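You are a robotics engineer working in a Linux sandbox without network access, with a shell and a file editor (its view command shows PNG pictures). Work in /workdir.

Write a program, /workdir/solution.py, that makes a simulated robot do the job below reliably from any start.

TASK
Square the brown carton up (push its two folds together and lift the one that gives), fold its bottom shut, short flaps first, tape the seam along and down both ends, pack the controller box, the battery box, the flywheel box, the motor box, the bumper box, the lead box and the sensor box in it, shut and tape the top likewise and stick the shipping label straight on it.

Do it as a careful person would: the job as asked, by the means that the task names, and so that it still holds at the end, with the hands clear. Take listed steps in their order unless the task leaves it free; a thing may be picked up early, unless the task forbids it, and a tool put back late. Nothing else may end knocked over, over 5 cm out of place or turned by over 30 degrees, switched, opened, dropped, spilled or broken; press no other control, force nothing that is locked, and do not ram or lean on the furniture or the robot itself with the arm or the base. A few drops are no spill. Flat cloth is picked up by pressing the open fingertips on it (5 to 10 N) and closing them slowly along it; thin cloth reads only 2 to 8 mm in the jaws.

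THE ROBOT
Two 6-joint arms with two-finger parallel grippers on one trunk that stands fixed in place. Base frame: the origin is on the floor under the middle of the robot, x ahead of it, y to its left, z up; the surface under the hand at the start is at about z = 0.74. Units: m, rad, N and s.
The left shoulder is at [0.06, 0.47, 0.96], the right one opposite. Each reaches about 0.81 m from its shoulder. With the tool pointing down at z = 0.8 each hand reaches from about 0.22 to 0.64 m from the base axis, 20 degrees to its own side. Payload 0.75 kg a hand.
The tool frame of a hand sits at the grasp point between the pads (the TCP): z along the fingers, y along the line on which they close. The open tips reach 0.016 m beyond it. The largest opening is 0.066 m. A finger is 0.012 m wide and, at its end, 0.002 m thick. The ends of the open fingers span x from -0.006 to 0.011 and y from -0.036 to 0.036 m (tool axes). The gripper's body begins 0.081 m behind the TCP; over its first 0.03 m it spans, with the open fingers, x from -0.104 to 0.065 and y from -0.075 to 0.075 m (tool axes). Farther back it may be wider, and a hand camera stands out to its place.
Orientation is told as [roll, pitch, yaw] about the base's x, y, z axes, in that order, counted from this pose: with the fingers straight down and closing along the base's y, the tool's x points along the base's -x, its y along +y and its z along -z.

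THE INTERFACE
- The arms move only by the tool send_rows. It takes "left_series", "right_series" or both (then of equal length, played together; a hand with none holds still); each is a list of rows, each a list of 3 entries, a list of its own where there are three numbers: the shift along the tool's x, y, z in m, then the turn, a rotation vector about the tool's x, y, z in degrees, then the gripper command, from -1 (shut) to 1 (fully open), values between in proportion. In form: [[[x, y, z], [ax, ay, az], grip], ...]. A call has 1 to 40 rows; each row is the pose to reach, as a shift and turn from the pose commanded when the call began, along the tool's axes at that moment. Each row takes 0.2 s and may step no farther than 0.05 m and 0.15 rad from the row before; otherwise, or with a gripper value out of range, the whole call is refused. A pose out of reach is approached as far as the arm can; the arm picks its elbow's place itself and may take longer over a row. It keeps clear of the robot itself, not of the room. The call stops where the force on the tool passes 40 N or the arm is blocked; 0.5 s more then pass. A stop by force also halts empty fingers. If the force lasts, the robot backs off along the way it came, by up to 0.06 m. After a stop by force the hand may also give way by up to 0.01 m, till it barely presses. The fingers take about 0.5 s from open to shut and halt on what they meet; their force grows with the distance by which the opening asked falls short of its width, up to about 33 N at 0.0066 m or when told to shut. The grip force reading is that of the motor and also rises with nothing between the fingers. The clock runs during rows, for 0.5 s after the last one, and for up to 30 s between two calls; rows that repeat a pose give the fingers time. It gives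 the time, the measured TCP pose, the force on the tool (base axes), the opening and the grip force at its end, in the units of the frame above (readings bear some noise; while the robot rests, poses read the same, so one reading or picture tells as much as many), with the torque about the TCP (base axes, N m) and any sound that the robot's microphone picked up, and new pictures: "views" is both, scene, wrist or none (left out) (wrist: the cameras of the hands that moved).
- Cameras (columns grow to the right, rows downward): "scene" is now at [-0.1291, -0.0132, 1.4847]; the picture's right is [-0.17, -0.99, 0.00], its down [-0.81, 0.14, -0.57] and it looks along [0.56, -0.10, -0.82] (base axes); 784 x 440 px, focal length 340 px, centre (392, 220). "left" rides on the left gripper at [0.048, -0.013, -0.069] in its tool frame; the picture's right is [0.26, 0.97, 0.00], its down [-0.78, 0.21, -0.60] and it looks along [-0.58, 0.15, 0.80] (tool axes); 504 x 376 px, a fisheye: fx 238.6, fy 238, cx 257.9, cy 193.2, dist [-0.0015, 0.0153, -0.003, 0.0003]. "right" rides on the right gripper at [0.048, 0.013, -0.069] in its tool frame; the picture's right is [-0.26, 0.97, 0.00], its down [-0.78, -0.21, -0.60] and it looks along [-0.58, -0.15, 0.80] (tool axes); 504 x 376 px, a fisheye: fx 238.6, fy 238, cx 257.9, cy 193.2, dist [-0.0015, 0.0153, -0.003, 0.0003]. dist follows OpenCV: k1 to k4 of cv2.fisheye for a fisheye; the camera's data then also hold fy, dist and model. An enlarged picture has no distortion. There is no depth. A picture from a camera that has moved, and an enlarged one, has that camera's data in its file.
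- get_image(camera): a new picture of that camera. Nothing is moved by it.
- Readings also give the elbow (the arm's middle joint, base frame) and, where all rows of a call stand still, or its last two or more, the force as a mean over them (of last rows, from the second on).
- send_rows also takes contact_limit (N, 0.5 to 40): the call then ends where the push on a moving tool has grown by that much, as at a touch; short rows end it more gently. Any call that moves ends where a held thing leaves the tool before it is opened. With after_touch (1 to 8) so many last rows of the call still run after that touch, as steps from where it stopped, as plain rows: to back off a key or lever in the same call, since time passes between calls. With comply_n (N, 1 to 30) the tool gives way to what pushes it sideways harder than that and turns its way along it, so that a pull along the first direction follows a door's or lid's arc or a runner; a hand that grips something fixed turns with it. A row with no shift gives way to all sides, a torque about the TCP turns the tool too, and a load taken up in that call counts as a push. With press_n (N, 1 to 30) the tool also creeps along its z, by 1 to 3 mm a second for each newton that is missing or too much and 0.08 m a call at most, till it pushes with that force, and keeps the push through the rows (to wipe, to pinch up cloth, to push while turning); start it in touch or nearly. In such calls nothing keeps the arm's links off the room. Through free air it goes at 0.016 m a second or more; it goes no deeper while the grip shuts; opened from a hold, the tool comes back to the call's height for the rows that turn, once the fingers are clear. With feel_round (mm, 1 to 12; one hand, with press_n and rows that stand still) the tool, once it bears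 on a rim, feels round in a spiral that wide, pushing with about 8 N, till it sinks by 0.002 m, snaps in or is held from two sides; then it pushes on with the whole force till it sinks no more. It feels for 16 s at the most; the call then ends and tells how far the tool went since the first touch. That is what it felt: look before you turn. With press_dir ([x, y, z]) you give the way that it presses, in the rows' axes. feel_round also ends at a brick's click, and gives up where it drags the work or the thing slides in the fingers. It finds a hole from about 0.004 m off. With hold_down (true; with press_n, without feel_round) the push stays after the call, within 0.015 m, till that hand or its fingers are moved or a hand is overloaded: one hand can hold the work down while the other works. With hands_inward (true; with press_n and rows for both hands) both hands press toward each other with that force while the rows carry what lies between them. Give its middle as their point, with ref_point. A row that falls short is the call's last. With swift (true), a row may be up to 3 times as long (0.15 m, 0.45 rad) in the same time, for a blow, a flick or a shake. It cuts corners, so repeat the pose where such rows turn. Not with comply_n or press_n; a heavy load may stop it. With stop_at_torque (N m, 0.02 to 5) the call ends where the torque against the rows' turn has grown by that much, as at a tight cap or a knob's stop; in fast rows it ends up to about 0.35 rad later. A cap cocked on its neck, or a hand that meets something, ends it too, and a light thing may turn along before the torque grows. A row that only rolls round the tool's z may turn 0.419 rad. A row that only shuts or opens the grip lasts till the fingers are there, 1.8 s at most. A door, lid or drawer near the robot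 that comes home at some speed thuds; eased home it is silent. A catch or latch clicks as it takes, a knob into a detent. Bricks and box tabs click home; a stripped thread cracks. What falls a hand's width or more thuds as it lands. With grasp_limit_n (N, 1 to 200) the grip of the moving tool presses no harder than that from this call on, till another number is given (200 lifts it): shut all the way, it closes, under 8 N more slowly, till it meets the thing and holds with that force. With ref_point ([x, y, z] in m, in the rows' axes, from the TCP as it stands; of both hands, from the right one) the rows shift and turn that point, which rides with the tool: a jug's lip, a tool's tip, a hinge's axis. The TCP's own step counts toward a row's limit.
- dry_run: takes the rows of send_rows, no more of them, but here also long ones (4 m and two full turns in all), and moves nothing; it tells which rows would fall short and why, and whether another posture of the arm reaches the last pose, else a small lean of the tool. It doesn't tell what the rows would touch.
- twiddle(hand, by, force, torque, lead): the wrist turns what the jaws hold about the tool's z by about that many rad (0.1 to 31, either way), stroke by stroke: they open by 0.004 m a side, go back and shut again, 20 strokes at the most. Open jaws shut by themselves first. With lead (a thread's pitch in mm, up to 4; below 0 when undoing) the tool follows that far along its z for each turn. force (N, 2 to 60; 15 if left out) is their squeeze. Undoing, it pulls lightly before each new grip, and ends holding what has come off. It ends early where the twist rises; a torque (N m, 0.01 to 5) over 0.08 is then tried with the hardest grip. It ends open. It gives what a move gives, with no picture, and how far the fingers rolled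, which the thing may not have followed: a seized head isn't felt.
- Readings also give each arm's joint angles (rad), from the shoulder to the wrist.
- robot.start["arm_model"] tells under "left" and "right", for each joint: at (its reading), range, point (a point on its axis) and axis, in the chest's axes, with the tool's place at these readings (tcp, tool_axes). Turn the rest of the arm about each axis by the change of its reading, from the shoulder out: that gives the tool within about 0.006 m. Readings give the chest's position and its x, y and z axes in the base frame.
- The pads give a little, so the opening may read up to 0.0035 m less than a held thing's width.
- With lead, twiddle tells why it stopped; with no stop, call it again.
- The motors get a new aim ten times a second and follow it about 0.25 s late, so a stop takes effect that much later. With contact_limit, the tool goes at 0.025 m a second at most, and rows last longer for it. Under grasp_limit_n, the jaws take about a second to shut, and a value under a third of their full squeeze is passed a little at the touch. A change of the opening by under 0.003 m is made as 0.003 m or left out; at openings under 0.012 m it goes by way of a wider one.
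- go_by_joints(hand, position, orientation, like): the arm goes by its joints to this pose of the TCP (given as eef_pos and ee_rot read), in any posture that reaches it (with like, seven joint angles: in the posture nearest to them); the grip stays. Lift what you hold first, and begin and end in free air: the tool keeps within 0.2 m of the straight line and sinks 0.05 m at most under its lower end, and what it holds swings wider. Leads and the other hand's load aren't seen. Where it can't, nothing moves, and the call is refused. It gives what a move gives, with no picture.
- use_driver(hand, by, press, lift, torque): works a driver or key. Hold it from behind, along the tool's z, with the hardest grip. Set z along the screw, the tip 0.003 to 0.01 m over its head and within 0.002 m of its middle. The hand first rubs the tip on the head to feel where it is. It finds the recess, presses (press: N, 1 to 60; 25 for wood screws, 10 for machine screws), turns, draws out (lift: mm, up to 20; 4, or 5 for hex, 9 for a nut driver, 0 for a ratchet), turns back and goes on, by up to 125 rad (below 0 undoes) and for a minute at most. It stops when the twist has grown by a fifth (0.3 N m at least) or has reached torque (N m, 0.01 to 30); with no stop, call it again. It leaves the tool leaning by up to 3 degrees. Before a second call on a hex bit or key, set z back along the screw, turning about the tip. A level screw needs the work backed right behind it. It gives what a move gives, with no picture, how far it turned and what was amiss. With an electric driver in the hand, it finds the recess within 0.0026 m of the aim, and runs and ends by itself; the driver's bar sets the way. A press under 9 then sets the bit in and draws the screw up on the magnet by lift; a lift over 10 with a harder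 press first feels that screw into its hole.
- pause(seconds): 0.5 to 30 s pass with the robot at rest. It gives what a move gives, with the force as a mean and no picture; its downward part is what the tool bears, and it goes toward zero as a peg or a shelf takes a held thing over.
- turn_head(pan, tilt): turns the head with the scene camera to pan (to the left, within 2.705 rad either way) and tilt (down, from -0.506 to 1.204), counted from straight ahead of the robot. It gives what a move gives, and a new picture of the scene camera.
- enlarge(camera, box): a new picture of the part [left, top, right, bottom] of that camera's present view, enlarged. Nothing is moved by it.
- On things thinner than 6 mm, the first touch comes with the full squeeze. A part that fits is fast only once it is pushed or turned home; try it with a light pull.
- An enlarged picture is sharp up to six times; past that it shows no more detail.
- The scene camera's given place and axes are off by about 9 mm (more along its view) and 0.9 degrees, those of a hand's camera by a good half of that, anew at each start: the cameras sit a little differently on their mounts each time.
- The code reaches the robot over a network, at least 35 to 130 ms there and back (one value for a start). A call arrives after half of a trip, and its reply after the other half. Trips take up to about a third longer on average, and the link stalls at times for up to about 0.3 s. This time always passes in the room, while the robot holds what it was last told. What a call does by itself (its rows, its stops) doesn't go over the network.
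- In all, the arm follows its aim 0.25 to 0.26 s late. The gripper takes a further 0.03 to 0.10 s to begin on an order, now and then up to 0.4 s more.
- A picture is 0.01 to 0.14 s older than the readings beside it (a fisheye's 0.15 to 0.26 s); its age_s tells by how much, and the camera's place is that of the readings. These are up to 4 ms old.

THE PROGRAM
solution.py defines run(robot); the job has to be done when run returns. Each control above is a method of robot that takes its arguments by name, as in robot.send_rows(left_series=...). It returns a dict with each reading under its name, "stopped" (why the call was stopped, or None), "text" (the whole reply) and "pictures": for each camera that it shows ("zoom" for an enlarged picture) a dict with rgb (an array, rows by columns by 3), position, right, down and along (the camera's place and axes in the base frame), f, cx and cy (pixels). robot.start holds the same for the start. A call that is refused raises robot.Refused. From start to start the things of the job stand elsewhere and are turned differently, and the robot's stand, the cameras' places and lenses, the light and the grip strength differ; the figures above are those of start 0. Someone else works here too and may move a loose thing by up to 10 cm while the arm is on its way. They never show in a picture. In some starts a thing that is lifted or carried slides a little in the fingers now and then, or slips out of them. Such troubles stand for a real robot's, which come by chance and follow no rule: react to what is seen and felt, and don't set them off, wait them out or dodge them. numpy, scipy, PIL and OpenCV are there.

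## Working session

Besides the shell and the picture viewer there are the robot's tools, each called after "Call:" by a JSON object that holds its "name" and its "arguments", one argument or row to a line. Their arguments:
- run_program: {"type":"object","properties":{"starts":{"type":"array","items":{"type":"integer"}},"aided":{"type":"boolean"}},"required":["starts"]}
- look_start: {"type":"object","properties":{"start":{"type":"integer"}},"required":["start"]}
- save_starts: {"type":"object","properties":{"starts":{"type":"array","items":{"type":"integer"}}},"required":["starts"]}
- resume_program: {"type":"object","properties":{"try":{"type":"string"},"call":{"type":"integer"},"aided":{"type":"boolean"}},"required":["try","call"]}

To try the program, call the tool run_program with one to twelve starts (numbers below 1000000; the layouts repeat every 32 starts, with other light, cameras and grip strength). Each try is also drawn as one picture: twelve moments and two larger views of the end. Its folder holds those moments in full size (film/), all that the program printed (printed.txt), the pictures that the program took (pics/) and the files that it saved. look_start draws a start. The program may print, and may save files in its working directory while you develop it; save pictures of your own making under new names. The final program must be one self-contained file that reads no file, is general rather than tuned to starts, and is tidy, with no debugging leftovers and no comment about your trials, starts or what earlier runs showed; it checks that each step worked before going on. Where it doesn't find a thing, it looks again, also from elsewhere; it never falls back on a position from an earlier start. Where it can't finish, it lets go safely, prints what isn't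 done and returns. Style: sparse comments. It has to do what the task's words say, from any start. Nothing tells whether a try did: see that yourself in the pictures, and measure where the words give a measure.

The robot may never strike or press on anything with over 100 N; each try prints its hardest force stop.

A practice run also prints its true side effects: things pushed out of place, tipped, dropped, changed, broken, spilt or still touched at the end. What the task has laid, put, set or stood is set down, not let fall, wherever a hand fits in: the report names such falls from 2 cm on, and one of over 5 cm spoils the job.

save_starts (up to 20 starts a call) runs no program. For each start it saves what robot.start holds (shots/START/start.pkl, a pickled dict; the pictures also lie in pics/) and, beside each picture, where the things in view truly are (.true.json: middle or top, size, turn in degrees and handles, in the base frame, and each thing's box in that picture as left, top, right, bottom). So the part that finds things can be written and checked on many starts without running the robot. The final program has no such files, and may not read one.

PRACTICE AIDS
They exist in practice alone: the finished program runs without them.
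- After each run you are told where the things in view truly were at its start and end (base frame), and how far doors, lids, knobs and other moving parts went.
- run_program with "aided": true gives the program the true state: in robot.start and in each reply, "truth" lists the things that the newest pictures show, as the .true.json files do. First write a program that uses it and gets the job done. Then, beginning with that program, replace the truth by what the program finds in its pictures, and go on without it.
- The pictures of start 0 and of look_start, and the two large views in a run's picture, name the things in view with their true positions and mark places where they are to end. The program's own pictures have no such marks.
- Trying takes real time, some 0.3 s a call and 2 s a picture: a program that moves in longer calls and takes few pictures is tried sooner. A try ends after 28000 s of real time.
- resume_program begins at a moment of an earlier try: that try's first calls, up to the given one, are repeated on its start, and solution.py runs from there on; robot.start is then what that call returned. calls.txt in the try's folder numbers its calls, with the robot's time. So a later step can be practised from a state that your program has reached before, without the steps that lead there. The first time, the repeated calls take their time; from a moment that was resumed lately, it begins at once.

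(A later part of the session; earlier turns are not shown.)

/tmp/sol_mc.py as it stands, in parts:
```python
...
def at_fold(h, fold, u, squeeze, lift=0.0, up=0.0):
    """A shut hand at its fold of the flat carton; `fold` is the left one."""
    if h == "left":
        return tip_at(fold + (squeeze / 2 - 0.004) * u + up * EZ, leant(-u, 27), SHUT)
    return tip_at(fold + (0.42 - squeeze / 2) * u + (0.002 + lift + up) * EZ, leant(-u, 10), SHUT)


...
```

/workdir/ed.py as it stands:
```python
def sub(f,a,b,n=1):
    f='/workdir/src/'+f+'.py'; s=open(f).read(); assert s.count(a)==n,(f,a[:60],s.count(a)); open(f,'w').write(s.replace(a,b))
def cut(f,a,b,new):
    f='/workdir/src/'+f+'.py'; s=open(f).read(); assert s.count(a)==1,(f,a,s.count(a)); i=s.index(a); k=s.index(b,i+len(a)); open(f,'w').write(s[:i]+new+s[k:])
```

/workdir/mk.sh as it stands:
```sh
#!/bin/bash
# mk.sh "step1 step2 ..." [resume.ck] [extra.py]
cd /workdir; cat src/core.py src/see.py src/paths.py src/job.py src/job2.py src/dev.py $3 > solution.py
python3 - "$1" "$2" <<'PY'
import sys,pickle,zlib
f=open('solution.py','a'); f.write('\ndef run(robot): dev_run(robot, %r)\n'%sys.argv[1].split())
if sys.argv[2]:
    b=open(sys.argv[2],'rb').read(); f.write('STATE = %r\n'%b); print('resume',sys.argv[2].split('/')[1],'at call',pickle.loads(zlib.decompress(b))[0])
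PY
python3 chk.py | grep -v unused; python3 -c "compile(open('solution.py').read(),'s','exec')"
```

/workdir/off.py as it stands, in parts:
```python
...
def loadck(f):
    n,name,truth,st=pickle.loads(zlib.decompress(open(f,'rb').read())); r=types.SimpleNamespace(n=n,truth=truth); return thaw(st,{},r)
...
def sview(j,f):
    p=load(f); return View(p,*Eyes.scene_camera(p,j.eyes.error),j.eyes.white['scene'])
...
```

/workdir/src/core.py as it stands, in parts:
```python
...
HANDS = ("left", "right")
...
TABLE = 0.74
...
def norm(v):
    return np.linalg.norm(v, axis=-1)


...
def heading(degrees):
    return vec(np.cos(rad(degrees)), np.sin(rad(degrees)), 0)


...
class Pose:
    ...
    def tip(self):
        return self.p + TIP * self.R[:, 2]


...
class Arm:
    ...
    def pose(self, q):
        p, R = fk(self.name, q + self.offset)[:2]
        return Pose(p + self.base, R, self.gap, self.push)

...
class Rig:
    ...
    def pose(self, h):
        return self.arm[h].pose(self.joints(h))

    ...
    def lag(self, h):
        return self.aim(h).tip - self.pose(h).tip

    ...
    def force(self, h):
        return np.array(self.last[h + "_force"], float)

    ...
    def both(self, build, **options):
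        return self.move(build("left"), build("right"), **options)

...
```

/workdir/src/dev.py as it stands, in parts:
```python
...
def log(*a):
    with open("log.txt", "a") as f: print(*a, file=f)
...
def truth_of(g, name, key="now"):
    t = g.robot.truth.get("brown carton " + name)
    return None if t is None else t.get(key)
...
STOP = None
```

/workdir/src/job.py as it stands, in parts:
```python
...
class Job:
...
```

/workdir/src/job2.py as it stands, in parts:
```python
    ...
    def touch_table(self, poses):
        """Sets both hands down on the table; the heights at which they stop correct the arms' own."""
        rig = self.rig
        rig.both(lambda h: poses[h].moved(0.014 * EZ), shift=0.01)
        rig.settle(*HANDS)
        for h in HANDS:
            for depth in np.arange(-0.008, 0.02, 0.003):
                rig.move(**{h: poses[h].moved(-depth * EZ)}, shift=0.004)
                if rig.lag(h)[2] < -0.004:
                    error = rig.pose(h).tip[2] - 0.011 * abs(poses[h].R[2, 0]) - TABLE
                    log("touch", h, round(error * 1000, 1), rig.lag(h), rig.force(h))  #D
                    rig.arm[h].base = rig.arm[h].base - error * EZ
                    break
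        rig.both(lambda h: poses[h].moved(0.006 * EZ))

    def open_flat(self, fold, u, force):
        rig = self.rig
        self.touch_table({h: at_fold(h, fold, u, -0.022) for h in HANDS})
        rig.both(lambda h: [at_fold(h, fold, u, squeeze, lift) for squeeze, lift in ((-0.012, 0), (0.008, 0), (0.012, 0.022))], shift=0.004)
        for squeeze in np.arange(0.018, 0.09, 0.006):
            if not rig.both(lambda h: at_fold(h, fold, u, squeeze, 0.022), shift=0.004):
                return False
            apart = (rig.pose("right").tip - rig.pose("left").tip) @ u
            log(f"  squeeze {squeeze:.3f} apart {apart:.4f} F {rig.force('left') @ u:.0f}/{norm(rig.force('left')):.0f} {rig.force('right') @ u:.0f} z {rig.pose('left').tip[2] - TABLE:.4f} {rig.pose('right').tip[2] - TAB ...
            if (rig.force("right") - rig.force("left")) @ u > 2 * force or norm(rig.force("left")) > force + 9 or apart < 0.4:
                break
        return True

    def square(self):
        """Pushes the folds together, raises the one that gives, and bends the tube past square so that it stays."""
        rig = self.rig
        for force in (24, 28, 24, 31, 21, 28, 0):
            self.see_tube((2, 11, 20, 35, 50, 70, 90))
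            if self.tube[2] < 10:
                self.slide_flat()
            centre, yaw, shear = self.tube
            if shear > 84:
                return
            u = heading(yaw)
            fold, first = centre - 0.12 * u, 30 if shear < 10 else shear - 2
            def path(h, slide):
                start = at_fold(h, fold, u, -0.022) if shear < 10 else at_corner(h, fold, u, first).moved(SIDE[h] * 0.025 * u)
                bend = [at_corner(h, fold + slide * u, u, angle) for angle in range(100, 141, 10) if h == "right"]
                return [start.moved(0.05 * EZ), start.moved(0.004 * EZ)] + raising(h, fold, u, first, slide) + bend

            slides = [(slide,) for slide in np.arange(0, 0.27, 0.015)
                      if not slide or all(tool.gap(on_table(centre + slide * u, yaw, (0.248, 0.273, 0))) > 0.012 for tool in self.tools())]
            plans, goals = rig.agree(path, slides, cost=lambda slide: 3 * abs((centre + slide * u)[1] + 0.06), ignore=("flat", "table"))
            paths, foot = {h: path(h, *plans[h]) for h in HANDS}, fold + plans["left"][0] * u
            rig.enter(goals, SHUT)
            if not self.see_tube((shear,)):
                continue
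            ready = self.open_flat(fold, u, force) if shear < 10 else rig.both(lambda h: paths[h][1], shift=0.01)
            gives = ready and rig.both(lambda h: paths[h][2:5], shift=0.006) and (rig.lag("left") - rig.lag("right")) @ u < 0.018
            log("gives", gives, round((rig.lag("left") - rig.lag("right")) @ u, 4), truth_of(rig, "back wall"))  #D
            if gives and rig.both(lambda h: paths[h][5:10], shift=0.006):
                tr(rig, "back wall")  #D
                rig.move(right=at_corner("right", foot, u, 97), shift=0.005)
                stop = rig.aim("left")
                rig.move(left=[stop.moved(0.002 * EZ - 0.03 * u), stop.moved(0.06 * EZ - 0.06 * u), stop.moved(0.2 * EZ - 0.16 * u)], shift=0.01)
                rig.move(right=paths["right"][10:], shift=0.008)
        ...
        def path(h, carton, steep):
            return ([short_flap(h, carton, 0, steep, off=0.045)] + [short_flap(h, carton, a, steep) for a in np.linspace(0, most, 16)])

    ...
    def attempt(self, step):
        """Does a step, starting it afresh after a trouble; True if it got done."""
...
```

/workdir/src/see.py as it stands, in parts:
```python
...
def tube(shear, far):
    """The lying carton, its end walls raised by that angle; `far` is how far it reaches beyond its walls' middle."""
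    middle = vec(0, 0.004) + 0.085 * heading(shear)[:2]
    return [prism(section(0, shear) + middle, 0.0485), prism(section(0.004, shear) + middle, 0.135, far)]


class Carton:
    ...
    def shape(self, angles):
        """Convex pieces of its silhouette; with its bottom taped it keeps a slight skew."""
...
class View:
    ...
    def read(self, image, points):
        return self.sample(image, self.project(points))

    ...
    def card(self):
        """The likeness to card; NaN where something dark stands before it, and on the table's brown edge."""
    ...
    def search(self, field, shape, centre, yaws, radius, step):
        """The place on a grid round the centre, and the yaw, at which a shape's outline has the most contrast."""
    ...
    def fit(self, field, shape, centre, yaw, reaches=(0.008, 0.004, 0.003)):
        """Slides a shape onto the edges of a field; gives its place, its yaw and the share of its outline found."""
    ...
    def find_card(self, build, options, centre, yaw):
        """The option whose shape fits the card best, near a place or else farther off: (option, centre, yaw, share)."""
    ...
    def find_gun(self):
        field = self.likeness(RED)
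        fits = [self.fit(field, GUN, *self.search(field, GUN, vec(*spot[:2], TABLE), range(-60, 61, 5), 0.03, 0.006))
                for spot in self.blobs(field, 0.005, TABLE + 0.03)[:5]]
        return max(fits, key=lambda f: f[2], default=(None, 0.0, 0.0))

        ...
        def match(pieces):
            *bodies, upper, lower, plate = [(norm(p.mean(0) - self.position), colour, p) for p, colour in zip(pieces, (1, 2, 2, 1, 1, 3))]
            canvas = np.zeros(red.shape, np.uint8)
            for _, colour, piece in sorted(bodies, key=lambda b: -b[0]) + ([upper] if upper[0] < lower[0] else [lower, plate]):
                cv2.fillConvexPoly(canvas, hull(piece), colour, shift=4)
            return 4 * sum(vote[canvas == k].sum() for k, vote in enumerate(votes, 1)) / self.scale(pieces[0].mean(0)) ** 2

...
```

```bash
cd /workdir && sed -n '/^def at_fold/,/^def [a-z_]*ing(h, carton/p' src/paths.py | head -50; sed -n '/    def lag/,+8p;/    def force/,+8p;/    def settle/,+22p;/    def move/,+45p' src/core.py
```

```text
def at_fold(h, fold, u, squeeze, lift=0.0, up=0.0):
    """A shut hand at its fold of the flat carton; `fold` is the left one."""
    if h == "left":
        return tip_at(fold + (squeeze / 2 - 0.004) * u + up * EZ, leant(-u, 27), SHUT)
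    return tip_at(fold + (0.42 - squeeze / 2) * u + (0.002 + lift + up) * EZ, leant(-u, 10), SHUT)


def at_corner(h, foot, u, shear):
    """The left hand behind the tube's foot, soon clear of the table on which it would judder; the right one over the raised corner."""
    squeeze = np.interp(shear, (25, 60, 90, 100), (0.016, 0.008, 0.008, 0))
    if h == "left":
        clear = np.interp(shear, (28, 50, 90), (0, 0.007, 0.011))
        tip = foot + (0.003 + clear) * EZ + (squeeze / 2 - 0.006 + clear * (90 - shear) / 90) * u
        return tip_at(tip, leant(-u, np.interp(shear, (35, 90), (27, 50))), SHUT)
    up = u * np.cos(rad(shear)) + EZ * np.sin(rad(shear))
    R = leant(-u, np.interp(shear, (30, 90, 115), (10, 27, 38)))
    down = np.interp(shear, (70, 97), (0, 0.012)) * unit(up + EZ)
    return tip_at(foot + (0.244 - squeeze / 2) * u + 0.17 * up + 0.008 * EZ + R @ vec(-0.011, 0, 0.014) - down, R, SHUT)


def raising(h, fold, u, first, slide):
    """Poses that take the tube from one angle to square, while its foot slides."""
    shears = np.linspace(first, 90, 8)
    return [at_corner(h, fold + u * slide * (shear - first + 20) / (110 - first), u, shear) for shear in shears]


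def standing_up(h, centre, yaw, shear, far, goal, pitch, most):
    """Pinching the near short flaps and tipping the lying carton over its far edge: approach, turn, and leaving."""
    height = np.interp(pitch, (15, 35), (0.058, 0.04))
    ahead = heading(yaw + wrap(goal.axis - yaw, 180) + 90)
    start, end = centre + far * heading(yaw + 90), goal.centre - 0.089 * ahead

    def pose(share, turn, rise, back=0.0, gap=SHUT):
        u = heading(yaw + share * wrap(goal.axis - yaw, 180))
        v = np.cross(EZ, u)
        grip = (SIDE[h] * 0.122 + (height + 0.085) / np.tan(rad(shear))) * u - (far + 0.112) * v + (0.089 + height) * EZ
        dip = rad(pitch + min(turn, most))
        R = frame(v * np.cos(dip) - EZ * np.sin(dip), y=-u)
        return Pose(start + (end - start) * share + rise * EZ + expm(-u * rad(turn)) @ grip - back * R[:, 2], R, gap)

    lifted = [pose(share, share * most, 0.016) for share in np.linspace(0, 1, 9)]
    return ([pose(0, 0, 0.02, 0.06, 0.055), pose(0, 0, 0.005, 0.045, 0.055), pose(0, 0, 0, 0, 0.055)],
            lifted + [pose(1, most, 0), pose(1, 90, -0.002)], [pose(1, 90, 0, 0.02, 0.045), pose(1, 90, 0, 0.05, 0.045).moved(-0.03 * ahead)])


def short_flap(h, carton, angle, steep=0, reach=0.062, off=0.001):
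    side = LEFT if h == "left" else RIGHT
    lean = np.interp(angle, (0, 60, 90, 150), (50, 35, 25, 6)) + steep
    return tip_at(carton.on_flap(side, angle, reach, off), leant(carton.out(side), lean, 180), SHUT)

    def moved(self, shift=0.0, gap=None, push=(0, 0, 0)):
        return Pose(self.p + shift, self.R, self.gap if gap is None else gap, push)

    @property
    def tip(self):
        return self.p + TIP * self.R[:, 2]


def tip_at(p, R, gap=None, push=(0, 0, 0)):
    return Pose(p - TIP * R[:, 2], R, gap, push)


class Block:
    """An upright cuboid; yaw is in degrees."""

    def __init__(self, centre, yaw, size):
        self.centre, self.yaw, self.size = np.array(centre, float), yaw, np.array(size, float)
        self.R = rot_z(rad(yaw))

    @property
    def top(self):
        return self.centre[2] + self.size[2] / 2

    def corners(self):
        return self.centre + (CORNERS * self.size / 2) @ self.R.T

    def gap(self, other):
        """The clear width between two footprints, along the best of their sides' directions."""
        axes = np.hstack([self.R[:, :2], other.R[:, :2]])
        spans = sum(b.size[:2] / 2 @ np.abs(b.R[:, :2].T @ axes) for b in (self, other))
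        return (np.abs((self.centre - other.centre) @ axes) - spans).max()

    def distance(self, points):
        d = np.abs((points - self.centre) @ self.R) - self.size / 2
        return norm(np.maximum(d, 0)) + np.minimum(d.max(-1), 0)


# ------------------------------------------------------------------ kinematics

def shoulder(h):
    return vec(0.06, -0.47 * SIDE[h], 0.96)


def fk(h, q):
    """TCP, tool axes, elbow and wrist centre at the joint angles q (one set or many)."""
    q, s = np.moveaxis(q, -1, 0), SIDE[h]
    def lag(self, h):
        return self.aim(h).tip - self.pose(h).tip

    def width(self, h):
        return self.last[h + "_grip_width"]

    def force(self, h):
    def force(self, h):
        return np.array(self.last[h + "_force"], float)
        return np.array(self.last[h + "_force"], float)


    def pause(self, seconds):
        self.last = self.robot.pause(seconds=seconds)

    def play(self, tracks, **options):
        """Sends each hand's list of (joint angles, opening, push) as rows; False if the robot stopped short."""
        rows, self.heard = {h: [] for h in tracks}, []
    def move(self, left=None, right=None, shift=0.02, turn=0.08, **options):
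        """Straight lines through poses; lists for both hands are of equal length and run together."""
        paths = {h: w if isinstance(w, list) else [w] for h, w in zip(HANDS, (left, right)) if w is not None}
        dense = {h: [self.aim(h)] for h in paths}
        for leg in zip(*paths.values()):
            n = max(steps_between(dense[h][-1], to, shift, turn) for h, to in zip(paths, leg))
            for h, to in zip(paths, leg):
                dense[h] += between(dense[h][-1], to, n)
        tracks = {}
        for h, path in dense.items():
            Q = self.arm[h].track(path[1:], self.arm[h].want)
            if margin(Q).min() < -0.02:
                raise Failed(f"the {h} hand cannot reach {np.round(path[-1].p, 3)}")
            tracks[h] = [(q, a.gap, a.push) for q, a in zip(Q, path[1:])]
        return self.play(tracks, **options)

    def grip(self, rows=1, **gaps):
        return self.play({h: [(self.arm[h].want, gap, self.arm[h].push)] * rows for h, gap in gaps.items()})

    def settle(self, *hands, within=0.0015, tries=3):
    def settle(self, *hands, within=0.0015, tries=3):
        """In free air: trims the commands until the readings are where they should be."""
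        """In free air: trims the commands until the readings are where they should be."""
        for _ in range(tries):
        for _ in range(tries):
            off = [h for h in hands if norm(self.lag(h)) > within or norm(logm(self.pose(h).R.T @ self.aim(h).R)) > 0.015]
            off = [h for h in hands if norm(self.lag(h)) > within or norm(logm(self.pose(h).R.T @ self.aim(h).R)) > 0.015]
            if not off:
            if not off:
                return
                return
            for h in off:
            for h in off:
                arm = self.arm[h]
                arm = self.arm[h]
                error = arm.want - self.joints(h)
                error = arm.want - self.joints(h)
                back = (error * arm.way < 0) & (np.abs(error) > 0.002)
                back = (error * arm.way < 0) & (np.abs(error) > 0.002)
                arm.trim = np.clip(arm.trim + np.where(back, 0.0, error), -0.05, 0.05)
                arm.trim = np.clip(arm.trim + np.where(back, 0.0, error), -0.05, 0.05)
                arm.way = np.where(back, arm.way + np.sign(error) * 1.2, arm.way)
                arm.way = np.where(back, arm.way + np.sign(error) * 1.2, arm.way)
            self.grip(**{h: self.arm[h].gap for h in off})
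            self.grip(**{h: self.arm[h].gap for h in off})


    def bear(self, h, pose, reading):
    def bear(self, h, pose, reading):
        """Presses down at a pose, harder and harder, till the force reads that much."""
        """Presses down at a pose, harder and harder, till the force reads that much."""
        for push in np.arange(4, reading + 1, 2.5):
        for push in np.arange(4, reading + 1, 2.5):
            if not self.move(**{h: pose.moved(push=-push * EZ)}, shift=0.004):
            if not self.move(**{h: pose.moved(push=-push * EZ)}, shift=0.004):
                return False
                return False
            if norm(self.force(h)) > reading:
            if norm(self.force(h)) > reading:
                break
                break
        return True
        return True


    def lower(self, h, pose, heights):
        """Goes down through these heights over a pose, till what the hand holds is borne."""
        for up in heights:
            if not self.move(**{h: pose.moved(up * EZ, SHUT)}, shift=0.004) or self.lag(h)[2] < -0.0045 - 0.5 * max(up, 0):
```

```bash
cd /workdir && cat > /tmp/sq.py <<'E'
import glob,re,sys
rows=[]
for f in sorted(glob.glob('runs/*/log.txt'),key=lambda f:(int(f.split('/')[1].split('_')[0]),int(f.split('start')[1].split('/')[0]))):
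    n=int(f.split('/')[1].split('_')[0])
    if n<int(sys.argv[1]): continue
    cur=None; k=0
    for l in open(f):
        if l.startswith('touch left'): cur=dict(tl=l.split()[2],sq=[],stop=''); k+=1; cur['fl']=re.findall(r'\[(.*?)\]',l)[1]
        elif cur is None: continue
        elif l.startswith('touch right'): cur['tr']=l.split()[2]
        elif l.startswith('  squeeze'):
            m=re.match(r'\s+squeeze (\S+) apart (\S+) F (\S+)/(\S+) (\S+) z (\S+) (\S+) (\S+)',l)
            if m: cur['sq'].append([float(x) if x!='None' else 0 for x in m.groups()])
        elif 'STOP' in l: cur['stop']+=' STOP'+re.search(r'row (\d+) \((\w)',l).group(1)+re.search(r'row (\d+) \((\w)',l).group(2)+f'@{len(cur["sq"])}'
        elif l.startswith('gives'): cur['gives']=l.split()[1][0]+' '+l.split()[3]
        elif l.startswith('   tube') and 'gives' in cur or l.startswith('CK') or l.startswith('FAIL'):
            s=cur['sq']; gave=next((r for r in s if r[7]<175.5),None)
            res=l.split()[-1] if l.startswith('   tube') else '?'
            print(f.split('/')[1].replace('_start','/'),k,'t',cur['tl'],cur.get('tr'),'n',len(s),'gave',gave and f"{-gave[2]:.0f}/{gave[3]:.0f} {gave[4]:.0f}",'end',s and f"{-s[-1][2]:.0f}/{s[-1][3]:.0f} {s[-1][4]:.0f} ap{s[-1][1]:.3f} w{s[-1][7]:.0f}",cur.get('gives'),cur['stop'],'->',res); cur=None
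E
python3 /tmp/sq.py 128 > /tmp/sq.txt; wc -l /tmp/sq.txt; cat /tmp/sq.txt | cut -c1-130
```

```text
81 /tmp/sq.txt
129/26 1 t -0.6 2.4 n 0 gave None end [] None  -> ?
129/28 1 t 2.2 0.7 n 0 gave None end [] None  -> ?
129/29 1 t 2.3 2.4 n 0 gave None end [] None  -> ?
129/30 1 t 0.9 1.9 n 0 gave None end [] None  -> ?
129/31 1 t -0.8 0.7 n 0 gave None end [] None  STOP7l@0 STOP25l@0 STOP14r@0 STOP2r@0 STOP2r@0 STOP3r@0 STOP3r@0 STOP2r@0 -> ?
129/31 6 t 0.2 0.1 n 0 gave None end [] None  -> ?
130/31 1 t -0.5 0.5 n 0 gave None end [] T 136.6  -> 91.0
130/41 1 t 2.5 3.7 n 0 gave None end [] T 136.9  -> 90.9
130/50 1 t 0.5 1.1 n 0 gave None end [] T 136.0  -> 94.9
130/63 1 t -0.6 0.6 n 0 gave None end [] T 138.1  -> 90.5
132/51 1 t -0.3 0.5 n 0 gave None end [] T 138.2  -> 91.1
132/62 1 t 0.9 1.4 n 0 gave None end [] T 138.0  STOP8l@0 -> 20.7
132/95 1 t -1.1 1.4 n 0 gave None end [] T 135.2  -> 90.9
134/62 1 t 0.8 1.2 n 0 gave None end [] T 136.2  -> 91.0
135/62 1 t 0.2 1.5 n 0 gave None end [] T 133.5  -> 20.8
136/53 1 t 2.5 1.2 n 0 gave None end [] T 133.8  -> 91.0
136/54 1 t -1.1 1.6 n 0 gave None end [] T 135.0  -> 91.1
136/55 1 t 0.9 1.9 n 0 gave None end [] T 132.5  -> 91.2
136/56 1 t 2.4 6.4 n 0 gave None end [] T 178.0  -> 2.0
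136/56 2 t -0.4 -5.9 n 0 gave None end [] F 177.9  STOP1l@0 -> 2.0
136/56 3 t 0.5 0.2 n 0 gave None end [] T 136.1  -> 91.0
136/73 1 t 1.6 3.6 n 0 gave None end [] T 132.8  -> 93.9
136/78 1 t 1.6 2.5 n 0 gave None end [] T 133.2  -> 91.2
136/82 1 t 0.2 1.3 n 0 gave None end [] T 134.3  -> 92.8
136/83 1 t 0.8 3.2 n 0 gave None end [] T 133.9  -> 91.0
136/94 1 t -0.1 1.7 n 0 gave None end [] T 137.2  -> 89.7
136/127 1 t -1.6 0.6 n 0 gave None end [] T 135.0  -> 91.0
137/32 1 t -0.7 -0.3 n 6 gave 20/26 19 end 28/35 26 ap0.421 w172 T 135.3  -> 90.9
137/34 1 t -0.2 2.3 n 5 gave 21/29 18 end 29/37 25 ap0.423 w172 T 134.6  -> 91.2
137/57 1 t 1.2 1.1 n 5 gave 23/30 20 end 28/35 24 ap0.422 w172 T 135.4  -> 91.1
137/64 1 t -0.1 -0.4 n 5 gave 17/22 16 end 26/33 24 ap0.423 w172 T 133.7  -> 91.0
137/66 1 t -0.9 0.8 n 5 gave 20/25 16 end 28/35 24 ap0.421 w172 T 134.3  -> 91.1
137/68 1 t 0.8 1.7 n 5 gave 18/23 15 end 28/35 25 ap0.421 w172 T 134.1  -> 91.0
137/69 1 t 1.2 -0.1 n 6 gave 17/21 15 end 27/34 24 ap0.421 w173 T 135.5  -> 89.5
137/70 1 t 0.8 0.5 n 5 gave 24/33 19 end 26/35 22 ap0.422 w172 T 134.5  -> 94.1
137/71 1 t 2.4 2.9 n 4 gave 22/29 18 end 27/36 23 ap0.423 w172 T 132.7  -> 90.3
137/72 1 t -1.1 1.9 n 5 gave 21/32 14 end 26/34 22 ap0.420 w171 T 137.7  -> 90.9
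137/74 1 t 1.2 0.6 n 5 gave 20/25 17 end 27/35 26 ap0.424 w172 T 132.9  -> 91.0
137/75 1 t -0.3 1.9 n 5 gave 20/26 17 end 30/38 25 ap0.422 w172 T 133.4  -> 91.0
146/90 1 t -0.2 2.6 n 4 gave 21/30 18 end 25/33 22 ap0.423 w172 T 132.3  -> 90.9
146/93 1 t 0.4 3.8 n 4 gave 21/30 19 end 26/34 22 ap0.423 w172 T 132.9  -> 91.1
148/110 1 t 0.6 1.4 n 4 gave 20/25 14 end 26/34 22 ap0.424 w172 T 133.0  -> 91.1
148/111 1 t 0.9 0.5 n 5 gave 23/29 18 end 27/36 23 ap0.424 w172 T 133.3  -> 91.1
148/112 1 t 1.2 2.9 n 4 gave 19/26 15 end 27/35 21 ap0.423 w173 T 133.4  -> 91.1
148/113 1 t 0.6 1.2 n 6 gave 19/24 17 end 28/35 24 ap0.421 w172 T 136.3  -> 87.9
148/114 1 t 1.4 0.8 n 4 gave 22/29 18 end 26/34 22 ap0.422 w172 T 133.0  -> 94.7
148/115 1 t 0.5 2.0 n 5 gave 22/29 20 end 26/33 23 ap0.421 w172 T 138.1  STOP6r@5 -> 42.5
148/116 1 t 0.4 1.3 n 5 gave 22/31 18 end 29/36 23 ap0.423 w172 T 133.9  -> 91.2
148/117 1 t 2.2 1.3 n 5 gave 16/21 13 end 26/33 23 ap0.422 w171 T 135.2  -> 91.2
148/118 1 t -0.7 1.2 n 5 gave 25/33 20 end 30/38 25 ap0.421 w172 T 134.8  -> 91.2
148/119 1 t 0.3 1.4 n 6 gave 22/27 18 end 28/34 24 ap0.421 w172 T 135.1  -> 90.9
148/120 1 t 2.0 0.1 n 4 gave 21/29 18 end 27/35 20 ap0.423 w172 T 133.6  -> 91.0
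148/121 1 t 0.6 1.6 n 5 gave 20/27 15 end 26/33 22 ap0.421 w172 T 135.8  -> 93.9
149/123 1 t 0.2 1.6 n 5 gave 20/24 16 end 25/31 23 ap0.420 w172 T 135.5  -> 91.1
149/124 1 t 0.6 1.3 n 6 gave 17/22 15 end 28/35 25 ap0.421 w171 T 135.8  -> 91.0
149/125 1 t 1.4 1.6 n 2 gave None end 3/8 3 ap0.400 w178 T 178.0  -> 2.0
149/125 2 t -0.0 0.2 n 6 gave 20/27 16 end 30/39 25 ap0.421 w172 T 135.5  -> 90.9
149/126 1 t 0.4 2.3 n 5 gave 22/28 18 end 27/34 26 ap0.422 w172 T 132.3  -> 91.1
149/128 1 t -0.2 0.1 n 6 gave 21/26 18 end 27/34 25 ap0.421 w173 T 137.3  -> 91.1
149/129 1 t 7.2 0.8 n 3 gave None end 3/5 1 ap0.394 w178 T 178.0  -> 2.0
149/129 2 t -4.3 -0.3 n 6 gave 15/18 13 end 28/35 26 ap0.422 w172 F 173.4  STOP1l@6 -> 2.0
149/129 3 t 0.4 0.5 n 5 gave 24/31 17 end 28/37 21 ap0.422 w172 T 133.8  -> 90.8
149/130 1 t -0.5 0.7 n 5 gave 23/30 19 end 29/36 23 ap0.421 w172 T 136.9  -> 91.0
149/131 1 t 0.4 1.7 n 6 gave 21/29 20 end 26/32 24 ap0.421 w172 T 136.3  -> 91.1
149/132 1 t 0.8 0.8 n 4 gave 19/25 14 end 26/33 20 ap0.423 w172 T 134.2  -> 91.0
149/133 1 t -0.2 -0.0 n 5 gave 24/32 19 end 25/33 23 ap0.421 w172 T 134.8  -> 91.0
149/134 1 t 1.1 1.7 n 5 gave 18/23 15 end 28/36 24 ap0.423 w172 T 133.1  -> 91.2
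149/135 1 t 2.1 2.4 n 4 gave 21/28 17 end 25/34 20 ap0.422 w173 T 133.6  -> 91.0
152/136 1 t -0.8 1.2 n 5 gave 23/30 18 end 28/35 22 ap0.420 w173 T 140.6  -> 89.7
152/137 1 t 2.4 4.4 n 4 gave 21/29 19 end 25/33 23 ap0.424 w172 T 132.7  -> 91.0
152/138 1 t 0.7 1.1 n 5 gave 20/25 17 end 25/30 24 ap0.421 w172 T 134.5  -> 91.1
152/139 1 t 0.8 0.9 n 5 gave 21/26 16 end 29/36 24 ap0.423 w172 T 133.0  -> 91.2
152/140 1 t 1.1 1.5 n 4 gave 19/26 15 end 26/36 22 ap0.425 w172 T 131.9  -> 91.2
152/141 1 t 1.4 2.6 n 4 gave 21/28 17 end 25/33 21 ap0.422 w172 T 134.0  -> 90.9
154/144 1 t 1.5 1.4 n 2 gave None end 2/4 1 ap0.396 w178 T 178.0  STOP7l@0 -> 2.0
154/144 2 t -0.7 0.1 n 5 gave 21/30 19 end 28/39 23 ap0.422 w172 F 178.0  STOP3l@5 -> 2.0
154/144 3 t 0.7 0.0 n 5 gave 18/24 18 end 28/39 22 ap0.422 w173 F 178.0  STOP2l@5 -> 2.0
154/144 4 t 0.1 0.5 n 2 gave None end 1/7 3 ap0.399 w178 T 178.0  -> 2.0
154/144 5 t 7.2 -0.3 n 3 gave None end 4/5 2 ap0.395 w178 T 178.0  -> 2.0
154/144 6 t -7.2 0.4 n 6 gave 21/27 18 end 31/39 28 ap0.423 w172 F 178.0  STOP2l@6 -> 2.0
154/144 7 t -0.7 -0.6 n 1 gave None end 14/19 13 ap0.423 w178 F 145.3  STOP19l@1 -> ?
```

```bash
cd /workdir && sed -n '/def find_card/,+32p;/def search(/,+22p' src/see.py; grep -n "find_card\|see_tube" src/*.py | cut -c1-170
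```

```text
    def search(self, field, shape, centre, yaws, radius, step):
        """The place on a grid round the centre, and the yaw, at which a shape's outline has the most contrast."""
        grid = np.arange(-radius, radius + step / 2, step)
        shifts, width = cuboid(grid, grid, (0,)), max(2.0, 0.8 * step * self.scale(centre))
        total, known = (cv2.GaussianBlur(k.astype(np.float32), (0, 0), width / 2) for k in (np.nan_to_num(field), np.isfinite(field)))
        field, best = np.where(known > 0.3, total / np.maximum(known, 0.3), np.nan), (-9.0,)
        for yaw in yaws:
            points, along = self.outline(placed(shape, centre, yaw), max(0.006, 1.2 * step))
            normal, pixels = self.normals(points, along)[1] * width, self.project(points + shifts[:, None])
            score = np.nan_to_num(self.sample(field, pixels - normal) - self.sample(field, pixels + normal)).mean(1)
            best = max(best, (score.max(), centre + shifts[score.argmax()], yaw), key=lambda b: b[0])
        return best[1:]

    def fit(self, field, shape, centre, yaw, reaches=(0.008, 0.004, 0.003)):
        """Slides a shape onto the edges of a field; gives its place, its yaw and the share of its outline found."""
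        scale, share = self.scale(centre), 0.0
        for reach in reaches:
            points, along = self.outline(placed(shape, centre, yaw), 0.003)
            good, normal, target = self.edges(field, points, along, reach * scale)
            if good.sum() < 12:
                return centre, yaw, 0.0

            def misfit(x):
    def find_card(self, build, options, centre, yaw):
        """The option whose shape fits the card best, near a place or else farther off: (option, centre, yaw, share)."""
        field, best = self.card(), (None, centre, yaw, 0.0)
        for wide in (False, True):
            for option in options:
                shape = build(option)
                guess = self.search(field, shape, centre, yaw + np.arange(-40, 41, 10), 0.144, 0.016) if wide else (centre, yaw)
                guess = self.search(field, shape, guess[0], guess[1] + np.arange(-8, 9, 4), 0.024, 0.006)
                best = max(best, (option, *self.fit(field, shape, *guess, reaches=(0.012, 0.007))), key=lambda b: b[3])
            if best[3] > 0.45:
                break
        return best

    def find_gun(self):
        field = self.likeness(RED)
        fits = [self.fit(field, GUN, *self.search(field, GUN, vec(*spot[:2], TABLE), range(-60, 61, 5), 0.03, 0.006))
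                for spot in self.blobs(field, 0.005, TABLE + 0.03)[:5]]
        return max(fits, key=lambda f: f[2], default=(None, 0.0, 0.0))

    def gun_matcher(self, carton):
        """A function of the gun's pieces: the area that shows their colours less the area that shows others."""
        def hull(points):
            return cv2.convexHull(np.int32(np.clip(8 * self.project(points), -1e5, 1e5)))

        red, tape = (2 * np.clip(1.25 * self.likeness(hue), 0, 1)[::2, ::2] - 1 for hue in (RED, TAPE))
        hidden = np.uint8((self.light < 0.3) & (norm(self.hue) < 0.15))[::2, ::2].copy()
        hidden = cv2.fillConvexPoly(hidden, hull(carton.corners()), 1, shift=4) > 0
        red, tape = np.where(hidden, np.maximum(red, 0), red), np.where(hidden, 0, tape)
        votes = red, tape, -np.maximum(red, tape).clip(0)

        def match(pieces):
            *bodies, upper, lower, plate = [(norm(p.mean(0) - self.position), colour, p) for p, colour in zip(pieces, (1, 2, 2, 1, 1, 3))]
            canvas = np.zeros(red.shape, np.uint8)
src/job2.py:4:    def see_tube(self, shears):
src/job2.py:8:        shear, found, turned, share = view.find_card(shape, shears, centre, yaw)
src/job2.py:10:            shear, found, turned, share = view.find_card(shape, shear + np.arange(-9, 10, 3), found, turned)
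src/job2.py:33:            if self.see_tube((2,)):
src/job2.py:38:            self.see_tube((2,))
src/job2.py:73:            self.see_tube((2, 11, 20, 35, 50, 70, 90))
src/job2.py:92:            if not self.see_tube((shear,)):
src/job2.py:117:        angles, centre, axis, share = view.find_card(was.shape, states or [was.angles], was.centre, was.axis)
src/job2.py:137:        _, *standing, up = view.find_card(was.shape, [was.angles], was.centre, was.axis)
src/job2.py:138:        _, *lying, down = view.find_card(functools.partial(tube, far=self.far), [self.tube[2]], *self.tube[:2])
src/job2.py:149:            self.see_tube((self.tube[2],))
src/job2.py:154:            if not self.see_tube((self.tube[2],)):
src/see.py:309:    def find_card(self, build, options, centre, yaw):
```

```bash
cd /workdir && cat runs/1{3,4,5}?_*/log.txt | grep -E "^   carton \[" | sed -E 's/.*(\([^)]*\)) share ([0-9.]+) err \[ *([-0-9.]+) +([-0-9.]+) *\].*/\2 \3 \4 \1/' | awk '{b=int($1*10); n[b]++; if ($2*$2+$3*$3>400) bad[b]++} END {for (b=3;b<=10;b++) print "carton share", b/10, n[b], "off>20mm:", bad[b]+0}'; cat runs/1{3,4,5}?_*/log.txt | grep -E "^   tube \[" | sed -E 's/.*shear ([-0-9]+) share ([0-9.]+) err \[ *([-0-9.]+) +([-0-9.]+) *\].*/\2 \3 \4 \1/' | awk '{b=int($1*10); n[b]++; if ($2*$2+$3*$3>400) bad[b]++; if ($4>60) up[b]++} END {for (b=3;b<=10;b++) print "tube share", b/10, n[b], "off>20mm:", bad[b]+0, "open", up[b]+0}'; cat runs/1{3,4,5}?_*/log.txt | grep "^touch" | sed -E 's/[][]/ /g' | awk '{print $2, $3, $6, $9}' | sort -k4 -n | head -14; sed -n '/def fit(/,+24p' src/see.py | tail -14; sed -n '/def see_carton/,/def stand_up/p' src/job2.py
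```

```text
carton share 0.3  off>20mm: 0
carton share 0.4 3 off>20mm: 0
carton share 0.5 27 off>20mm: 0
carton share 0.6 72 off>20mm: 0
carton share 0.7 233 off>20mm: 0
carton share 0.8 1246 off>20mm: 0
carton share 0.9 1468 off>20mm: 0
carton share 1  off>20mm: 0
tube share 0.3  off>20mm: 0 open 0
tube share 0.4 3 off>20mm: 3 open 0
tube share 0.5 10 off>20mm: 6 open 0
tube share 0.6 6 off>20mm: 0 open 0
tube share 0.7 114 off>20mm: 3 open 108
tube share 0.8 141 off>20mm: 0 open 139
tube share 0.9 393 off>20mm: 0 open 117
tube share 1 8 off>20mm: 0 open 0
left 7.2 -0.004 1.3
right 6.4 -0.004 1.6
left 7.2 -0.004 1.8
left 1.6 -0.005 6.8
left 2.5 -0.005 7.4
left -0.5 -0.005 7.8
right 3.6 -0.005 7.8
left 1.1 -0.004 8.2
left 1.6 -0.005 8.5
left 2.4 -0.005 8.7
left 2.2 -0.005 8.9
right 0.5 -0.004 9.3
left 0.3 -0.006 9.5
left -0.2 -0.006 9.7
                return np.r_[((self.project(moved) - target[good]) * normal[good]).sum(1) / scale / reach, x * (3, 3, 0.3)]

            result = least_squares(misfit, np.zeros(3), loss="cauchy", f_scale=0.3, x_scale=(1, 1, 10))
            if norm(result.x[:2]) > 0.005 + 2 * reach:
                return centre, yaw, 0.0
            centre, yaw = centre + vec(*result.x[:2], 0), yaw + np.degrees(result.x[2])
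            visible = max(np.isfinite(self.read(field, points)).sum(), 0.6 * len(points))
            share = np.clip(2 - 2 * np.abs(result.fun[:-3]), 0, 1).sum() / visible
        return centre, yaw, share

    def blobs(self, field, area, z):
        """Middles of the patches of a field that are about as large as an area, the largest first."""
        size = 1 + 2 * int(0.005 * self.scale(vec(0.45, 0, TABLE)))
        mask = cv2.morphologyEx((field > 0.6).astype(np.uint8), cv2.MORPH_CLOSE, np.ones((size, size), np.uint8))
    def see_carton(self, *states):
        """Looks at the standing carton, whose flaps are in one of the states; True if it is where it was."""
        was = self.carton
        view = self.eyes.scene(Block(was.at(), 0, (0.42, 0.56, 0.3)).corners())
        angles, centre, axis, share = view.find_card(was.shape, states or [was.angles], was.centre, was.axis)
        cmp_carton(self.rig, centre, axis, angles, share)  #D
        if share < 0.3:
            raise Failed("the carton is not to be seen")
        self.place(Carton(centre, axis, was.rim, angles))
        return norm(centre - was.centre) < 0.007 and abs(axis - was.axis) < 3

    def see_flaps(self):
        """Looks at how far the upper flaps are folded; gives the near one's angle, which hardly shows in the outline."""
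        upright, folded = ((0, 0, 0), (45, 0, 0), (70, 5, 5), (90, 0, 0), (87, 0, 44)), ((87, 50, 50), (87, 70, 70), (90, 90, 90))
        self.see_carton(*((short, near, short, far) for short, near, far in (upright if self.carton.angles[1] < 30 else folded)))
        return self.carton.angles[1]

    def place(self, carton):
        self.things.pop("flat", None)
        self.carton, self.things["carton"] = carton, carton.block()

    def stands(self):
        """Whether the carton that was being tipped now stands. Once its bottom is shut, the outline hardly tells."""
        was, view = self.carton, self.eyes.scene(cuboid((0.2, 0.62), (-0.36, 0.24), (TABLE, TABLE + 0.28)))
        _, *standing, up = view.find_card(was.shape, [was.angles], was.centre, was.axis)
        _, *lying, down = view.find_card(functools.partial(tube, far=self.far), [self.tube[2]], *self.tube[:2])
        log("   stands", round(up, 2), round(down, 2), view.opens_sideways(*lying), view.seam(Carton(*standing, was.rim)).sum())  #D
        if was.rim == UPRIGHT:
            return not view.opens_sideways(*lying)
        return view.seam(Carton(*standing, was.rim)).sum() > 6 if min(was.angles) > 45 else up >= down

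    def stand_up(self, rim=ON_FLAPS):
```

```bash
cd /workdir && cat > /tmp/t4.py <<'E'
exec(open('off.py').read())
import glob,os
rng=np.random.default_rng(0); out=[]
for r in sorted(glob.glob('runs/148_*'))[:5]:
  for ck in ('stand_up','turn_round1','turn_upright','turn_round2'):
    n=pickle.loads(zlib.decompress(open(f'{r}/{ck}.ck','rb').read()))[0]; j=loadck(f'{r}/{ck}.ck'); c=j.carton
    pics=sorted((int(os.path.basename(f).split('_')[0]),f) for f in glob.glob(r+'/pics/*_zoom.png'))
    for k,f in [p for p in pics if p[0]>=n+15][:10]:
        v=sview(j,f); field=v.card(); shape=c.shape(c.angles)
        ce,ax,sh=v.fit(field,shape,c.centre,c.axis,reaches=(0.012,0.007))
        if sh>0.8: break
    else: continue
    res=[]
    for t in range(12):
        off=rng.uniform(0.04,0.1)*heading(rng.uniform(0,360) if t%2 else c.axis+90*rng.integers(4)+rng.normal(0,8))
        g=v.search(field,shape,ce+off,ax+np.arange(-8,9,4),0.024,0.006); c2,a2,s2=v.fit(field,shape,*g,reaches=(0.012,0.007))
        if norm(c2-ce)>0.015: res.append(round(s2,2)); out.append(s2)
    print(r,ck,k,round(sh,2),sorted(res)[::-1],flush=True)
out=np.array(out); print(len(out),[(t,(out>t).mean().round(2)) for t in (.45,.5,.55,.6,.65,.7)])
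E
time python3 /tmp/t4.py 2>&1 | sed 's/np.float64//g' | cut -c1-170
```

```text
runs/148_start110 stand_up 275 0.9 [(0.42), (0.39), (0.39), (0.38), (0.38), (0.34), (0.33), (0.33), (0.32), (0.31), (0.22)]
runs/148_start110 turn_round1 397 0.92 [(0.47), (0.46), (0.42), (0.4), (0.4), (0.37), (0.37), (0.36), (0.18), (0.16)]
runs/148_start110 turn_upright 595 0.91 [(0.43), (0.41), (0.39), (0.38), (0.37), (0.23), (0.22), (0.21), (0.11), (0.1)]
runs/148_start110 turn_round2 905 0.9 [(0.43), (0.36), (0.2), (0.18), (0.14), 0.0, 0.0]
runs/148_start111 stand_up 263 0.84 [(0.42), (0.39), (0.38), (0.34), (0.31), (0.26), (0.26), (0.2), (0.08)]
runs/148_start111 turn_round1 395 0.83 [(0.52), (0.46), (0.46), (0.44), (0.37), (0.18), (0.15), (0.15), (0.12), (0.1), 0.0]
runs/148_start111 turn_upright 541 0.94 [(0.42), (0.41), (0.38), (0.38), (0.25), (0.24), (0.24), (0.23), (0.22), (0.22), (0.17)]
runs/148_start111 turn_round2 913 0.91 [(0.46), (0.44), (0.43), (0.43), (0.42), (0.28), (0.27), (0.21)]
runs/148_start112 stand_up 213 0.91 [(0.42), (0.36), (0.35), (0.34), (0.27), (0.23), (0.23), (0.16), (0.16), (0.08)]
runs/148_start112 turn_round1 339 0.85 [(0.53), (0.52), (0.48), (0.46), (0.38), (0.38), (0.38), (0.19), (0.19)]
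runs/148_start112 turn_upright 485 0.95 [(0.45), (0.42), (0.4), (0.34), (0.25), (0.21), (0.21), (0.18), (0.13), (0.06), 0.0]
runs/148_start112 turn_round2 922 0.88 [(0.52), (0.51), (0.49), (0.44), (0.43), (0.33), (0.21), (0.19), (0.18), 0.0]
runs/148_start113 stand_up 231 0.9 [(0.41), (0.41), (0.4), (0.33), (0.28), (0.18), (0.14), (0.13), (0.12)]
runs/148_start113 turn_round1 427 0.91 [(0.4), (0.36), (0.36), (0.29), (0.2), (0.18), (0.18)]
runs/148_start113 turn_upright 573 0.92 [(0.43), (0.39), (0.33), (0.25), (0.24), (0.22), (0.22), (0.22), (0.21), (0.1)]
runs/148_start113 turn_round2 942 0.87 [(0.48), (0.47), (0.44), (0.41), (0.38), (0.32), (0.32), (0.31), (0.19)]
runs/148_start114 stand_up 235 0.88 [(0.4), (0.38), (0.38), (0.37), (0.36), (0.35), (0.35), (0.27), (0.22), (0.2), (0.2), (0.16)]
runs/148_start114 turn_round1 367 0.93 [(0.53), (0.53), (0.5), (0.5), (0.49), (0.49), (0.38), (0.33)]
runs/148_start114 turn_upright 532 0.93 [(0.44), (0.42), (0.4), (0.36), (0.36), (0.35), (0.25), (0.22), (0.18), (0.18)]
runs/148_start114 turn_round2 850 0.91 [(0.43), (0.43), (0.42), (0.42), (0.4), (0.39), (0.27), (0.24), (0.24), (0.22)]
192 [(0.45, (0.11)), (0.5, (0.04)), (0.55, (0.0)), (0.6, (0.0)), (0.65, (0.0)), (0.7, (0.0))]
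real	0m31.254s
user	0m30.980s
sys	0m0.120s
```

```bash
cd /workdir && python3 - <<'E'
from ed import *
cut('see','    def find_card(self, build','    def find_gun(self)','''    def find_card(self, build, options, centre, yaw, enough=0.72):
        """The option whose shape fits the card best, near a place or else farther off: (option, centre, yaw, share)."""
        field = self.card()

        def fitted(option, wide):
            shape = build(option)
            guess = self.search(field, shape, centre, yaw + np.arange(-40, 41, 10), 0.144, 0.016) if wide else (centre, yaw)
            guess = self.search(field, shape, guess[0], guess[1] + np.arange(-8, 9, 4), 0.024, 0.006)
            return (option, *self.fit(field, shape, *guess, reaches=(0.012, 0.007)))

        near = max((fitted(option, False) for option in options), key=lambda f: f[3])
        if near[3] > enough:
            return near
        far = max((fitted(option, True) for option in options), key=lambda f: f[3])
        log("   wide", round(near[3], 2), round(far[3], 2), round(1000 * norm(far[1] - near[1])))  #D
        return far if far[3] > near[3] + 0.12 * (near[3] > 0.45) else near

''')
sub('job2','view.find_card(was.shape, [was.angles], was.centre, was.axis)\n        _, *lying','view.find_card(was.shape, [was.angles], was.centre, was.axis, 0.45)\n        _, *lying')
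sub('job2','[self.tube[2]], *self.tube[:2])','[self.tube[2]], *self.tube[:2], 0.45)')
sub('job2','if rig.lag(h)[2] < -0.004:\n                    error','if rig.lag(h)[2] < (-0.004 if rig.force(h)[2] > 5 else -0.009):\n                    error')
cut('job2','    def open_flat(self','    def square(self)','''    def open_flat(self, fold, u, pinch, most):
        """Lifts the right fold a little and squeezes till the left hand's force reads `most`; False if a finger slips off."""
        rig, squeeze = self.rig, 0.018
        self.touch_table({h: at_fold(h, fold, u, -0.022) for h in HANDS})
        going = rig.both(lambda h: [at_fold(h, fold, u, *how) for how in ((-0.012, 0), (pinch, 0), (pinch + 0.004, 0.022))], shift=0.004)
        while going and rig.both(lambda h: at_fold(h, fold, u, squeeze, 0.022), shift=0.004):
            apart, load = (rig.pose("right").tip - rig.pose("left").tip) @ u, norm(rig.force("left"))
            log(f"  squeeze {squeeze:.3f} apart {apart:.4f} F {rig.force('left') @ u:.0f}/{norm(rig.force('left')):.0f} {rig.force('right') @ u:.0f} z {rig.pose('left').tip[2] - TABLE:.4f} {rig.pose('right').tip[2] - TABLE:.4f}", truth_of(rig, "back wall"))  #D
            if load > most or (rig.force("right") - rig.force("left")) @ u > 2 * (most - 9):
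                return True
            squeeze += np.clip((most + 3 - load) / 1500, 0.002, 0.006)
            going = apart > 0.402 and squeeze < 0.09
        return False

''')
sub('job2','for force in (24, 28, 24, 31, 21, 28, 0):','for pinch, most in zip(itertools.cycle((0.008, 0.012)), (33, 33, 35, 30, 33, 36, 30, 33)):')
sub('job2','self.open_flat(fold, u, force)','self.open_flat(fold, u, pinch, most)')
E
./mk.sh "square" runs/154_start144/clear.ck
```

```text
resume 154_start144 at call 121
undefined self top
```

Call:
{"name": "resume_program", "arguments": {
  "try": "154_start144",
  "call": 121,
  "aided": true
}}

```text
start 144: the program ran to its end; ended at 375 s after 45 calls; force stops 0; side effects: none; picture: runs/155_start144/film.png
truly, at the start (base frame, m): brown carton middle [0.43, 0.028, 0.742], turned -87.0 degrees; controller box middle [0.382, 0.239, 0.752], turned 6.0 degrees; brown carton inside top [0.386, 0.025, 0.828], turned -87.0 degrees; battery box middle [0.265, 0.237, 0.756], turned 140.0 degrees; flywheel box middle [0.482, 0.298, 0.75], turned -176.0 degrees; motor box middle [0.438, 0.459, 0.759], turned 129.0 degrees; bumper box middle [0.573, 0.382, 0.754], turned 130.0 degrees; lead box middle [0.569, 0.287, 0.753], turned -131.0 degrees; sensor box middle [0.308, 0.329, 0.751], turned 23.0 degrees; shipping label middle [0.667, -0.217, 0.815], turned -88.0 degrees; brown carton left bottom flap middle [0.338, 0.058, 0.749], turned to 0.0 degrees (shut 90.0, open 0.0); brown carton front bottom flap middle [0.336, 0.023, 0.742], turned to 0.0 degrees (shut 90.0, open 0.0); brown carton left wall middle [0.428, 0.063, 0.749], turned to 2.0 degrees (shut 90.0, open 0.0); brown carton back bottom flap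 middle [0.347, -0.147, 0.752], turned to 0.0 degrees (shut 90.0, open 0.0); brown carton left top flap middle [0.518, 0.069, 0.749], turned to 0.0 degrees (shut 90.0, open 0.0); brown carton back wall middle [0.44, -0.141, 0.752], turned to 178.0 degrees (shut 90.0, open 0.0)
truly, at the end (base frame, m): brown carton middle [0.375, -0.098, 0.742], turned -92.0 degrees; controller box middle [0.317, 0.526, 0.752], turned -179.0 degrees; battery box middle [0.317, 0.435, 0.756], turned 0.0 degrees; flywheel box middle [0.482, 0.298, 0.75], turned -176.0 degrees; motor box middle [0.438, 0.459, 0.759], turned 129.0 degrees; bumper box middle [0.573, 0.382, 0.754], turned 130.0 degrees; lead box middle [0.569, 0.287, 0.753], turned -131.0 degrees; sensor box middle [0.308, 0.329, 0.751], turned 23.0 degrees; shipping label middle [0.667, -0.217, 0.815], turned -88.0 degrees; red tape gun middle [0.41, -0.361, 0.769], turned -2.0 degrees; brown carton right wall middle [0.37, -0.219, 0.829], turned to 90.8 degrees (shut 90.0, open 0.0); brown carton right bottom flap middle [0.281, -0.215, 0.829], turned to -0.0 degrees (shut 90.0, open 0.0); brown carton right top flap middle [0.46, -0.222, 0.829], turned to 0.0 degrees (shut 90.0, open 0.0)
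truly, parts that move: brown carton left bottom flap turns from 90 (shut) to 0 (open) degrees: 0 at the start, 0 to 0 on the way, -0 at the end; brown carton front bottom flap turns from 90 (shut) to 0 (open) degrees: 0 at the start, 0 to 0.1 on the way, 0.1 at the end; brown carton left wall turns from 90 (shut) to 0 (open) degrees: 2 at the start, 2 to 135 on the way, 90.8 at the end; brown carton back bottom flap turns from 90 (shut) to 0 (open) degrees: 0 at the start, 0 to 0 on the way, 0 at the end; brown carton left top flap turns from 90 (shut) to 0 (open) degrees: 0 at the start, 0 to 0 on the way, 0 at the end; brown carton back wall turns from 90 (shut) to 0 (open) degrees: 178 at the start, 45 to 178 on the way, 89.2 at the end; brown carton back top flap turns from 90 (shut) to 0 (open) degrees: 0 at the start, 0 to 0 on the way, 0 at the end; brown carton front top flap turns from 90 (shut) to 0 (open) degrees: 0 at the start, 0 to 0.1 on the way, 0.1 at the end
```

```bash
cd /workdir && cut -c1-170 runs/155_start144/log.txt | head -70
```

```text
   tube [0.439 0.029] -86 shear 2 share 0.99 err [8. 2.] 1 2.0 2.0
agree 1.86 {'left': (0, 0, 0, 0), 'right': (0, 0, 0, 0)}
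   tube [0.439 0.029] -86 shear 2 share 0.98 err [8. 2.] 1 2.0 2.0
   tube [0.392 0.039] -92 shear 2 share 0.98 err [9. 1.] 1 2.0 2.0
agree 1.68 {'left': (np.float64(0.135),), 'right': (np.float64(0.135),)}
   tube [0.392 0.039] -92 shear 2 share 0.98 err [9. 1.] 1 2.0 2.0
touch left 1.4 [-0.002  0.001 -0.007] [-16.5  16.   23.1]
touch right 1.9 [-0.003 -0.001 -0.006] [-6.6 -4.1 10.3]
  squeeze 0.018 apart 0.4222 F -12/15 12 z 0.0042 0.0240 178.0
  squeeze 0.024 apart 0.4222 F -18/25 14 z 0.0044 0.0234 174.9
  squeeze 0.030 apart 0.4214 F -21/28 19 z 0.0044 0.0232 171.8
  squeeze 0.035 apart 0.4214 F -25/35 22 z 0.0047 0.0229 171.9
gives True 0.0059 133.2
   T back wall=92
   T back wall=45
bent #161 t=358 r tip[ 0.392 -0.114  0.865] e[ 7. -2. 22.] r[ 1. -2. -1.] F[ -2. -10.  19.] w0.0
   tube [ 0.384 -0.096] -92 shear 90 share 0.94 err [8. 3.] 0 90.8 90.8
CK square #166 t=375
DONE
```

```bash
cd /workdir && cat > x_sq2.py <<'E'
def sq(j):
    rig = j.rig; both = rig.both; cuts = [0, 1, 0, 2, 3]
    def slow(build, **k):
        a = build("left")
        if isinstance(a, list) and k.get("shift") == 0.006 and len(a) == 5 and "turn" not in k and cuts:
            n = cuts.pop(0)
            if n: both(lambda h: build(h)[:n], **k)
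            log("CUT", n, truth_of(rig, "back wall"))
            return False
        return both(build, **k)
    rig.both = slow
    if not j.attempt(Job.square): raise SystemExit
    del rig.both
E
./mk.sh "calibrate survey clear sq stand_up" "" x_sq2.py
```

```text
undefined self top
```

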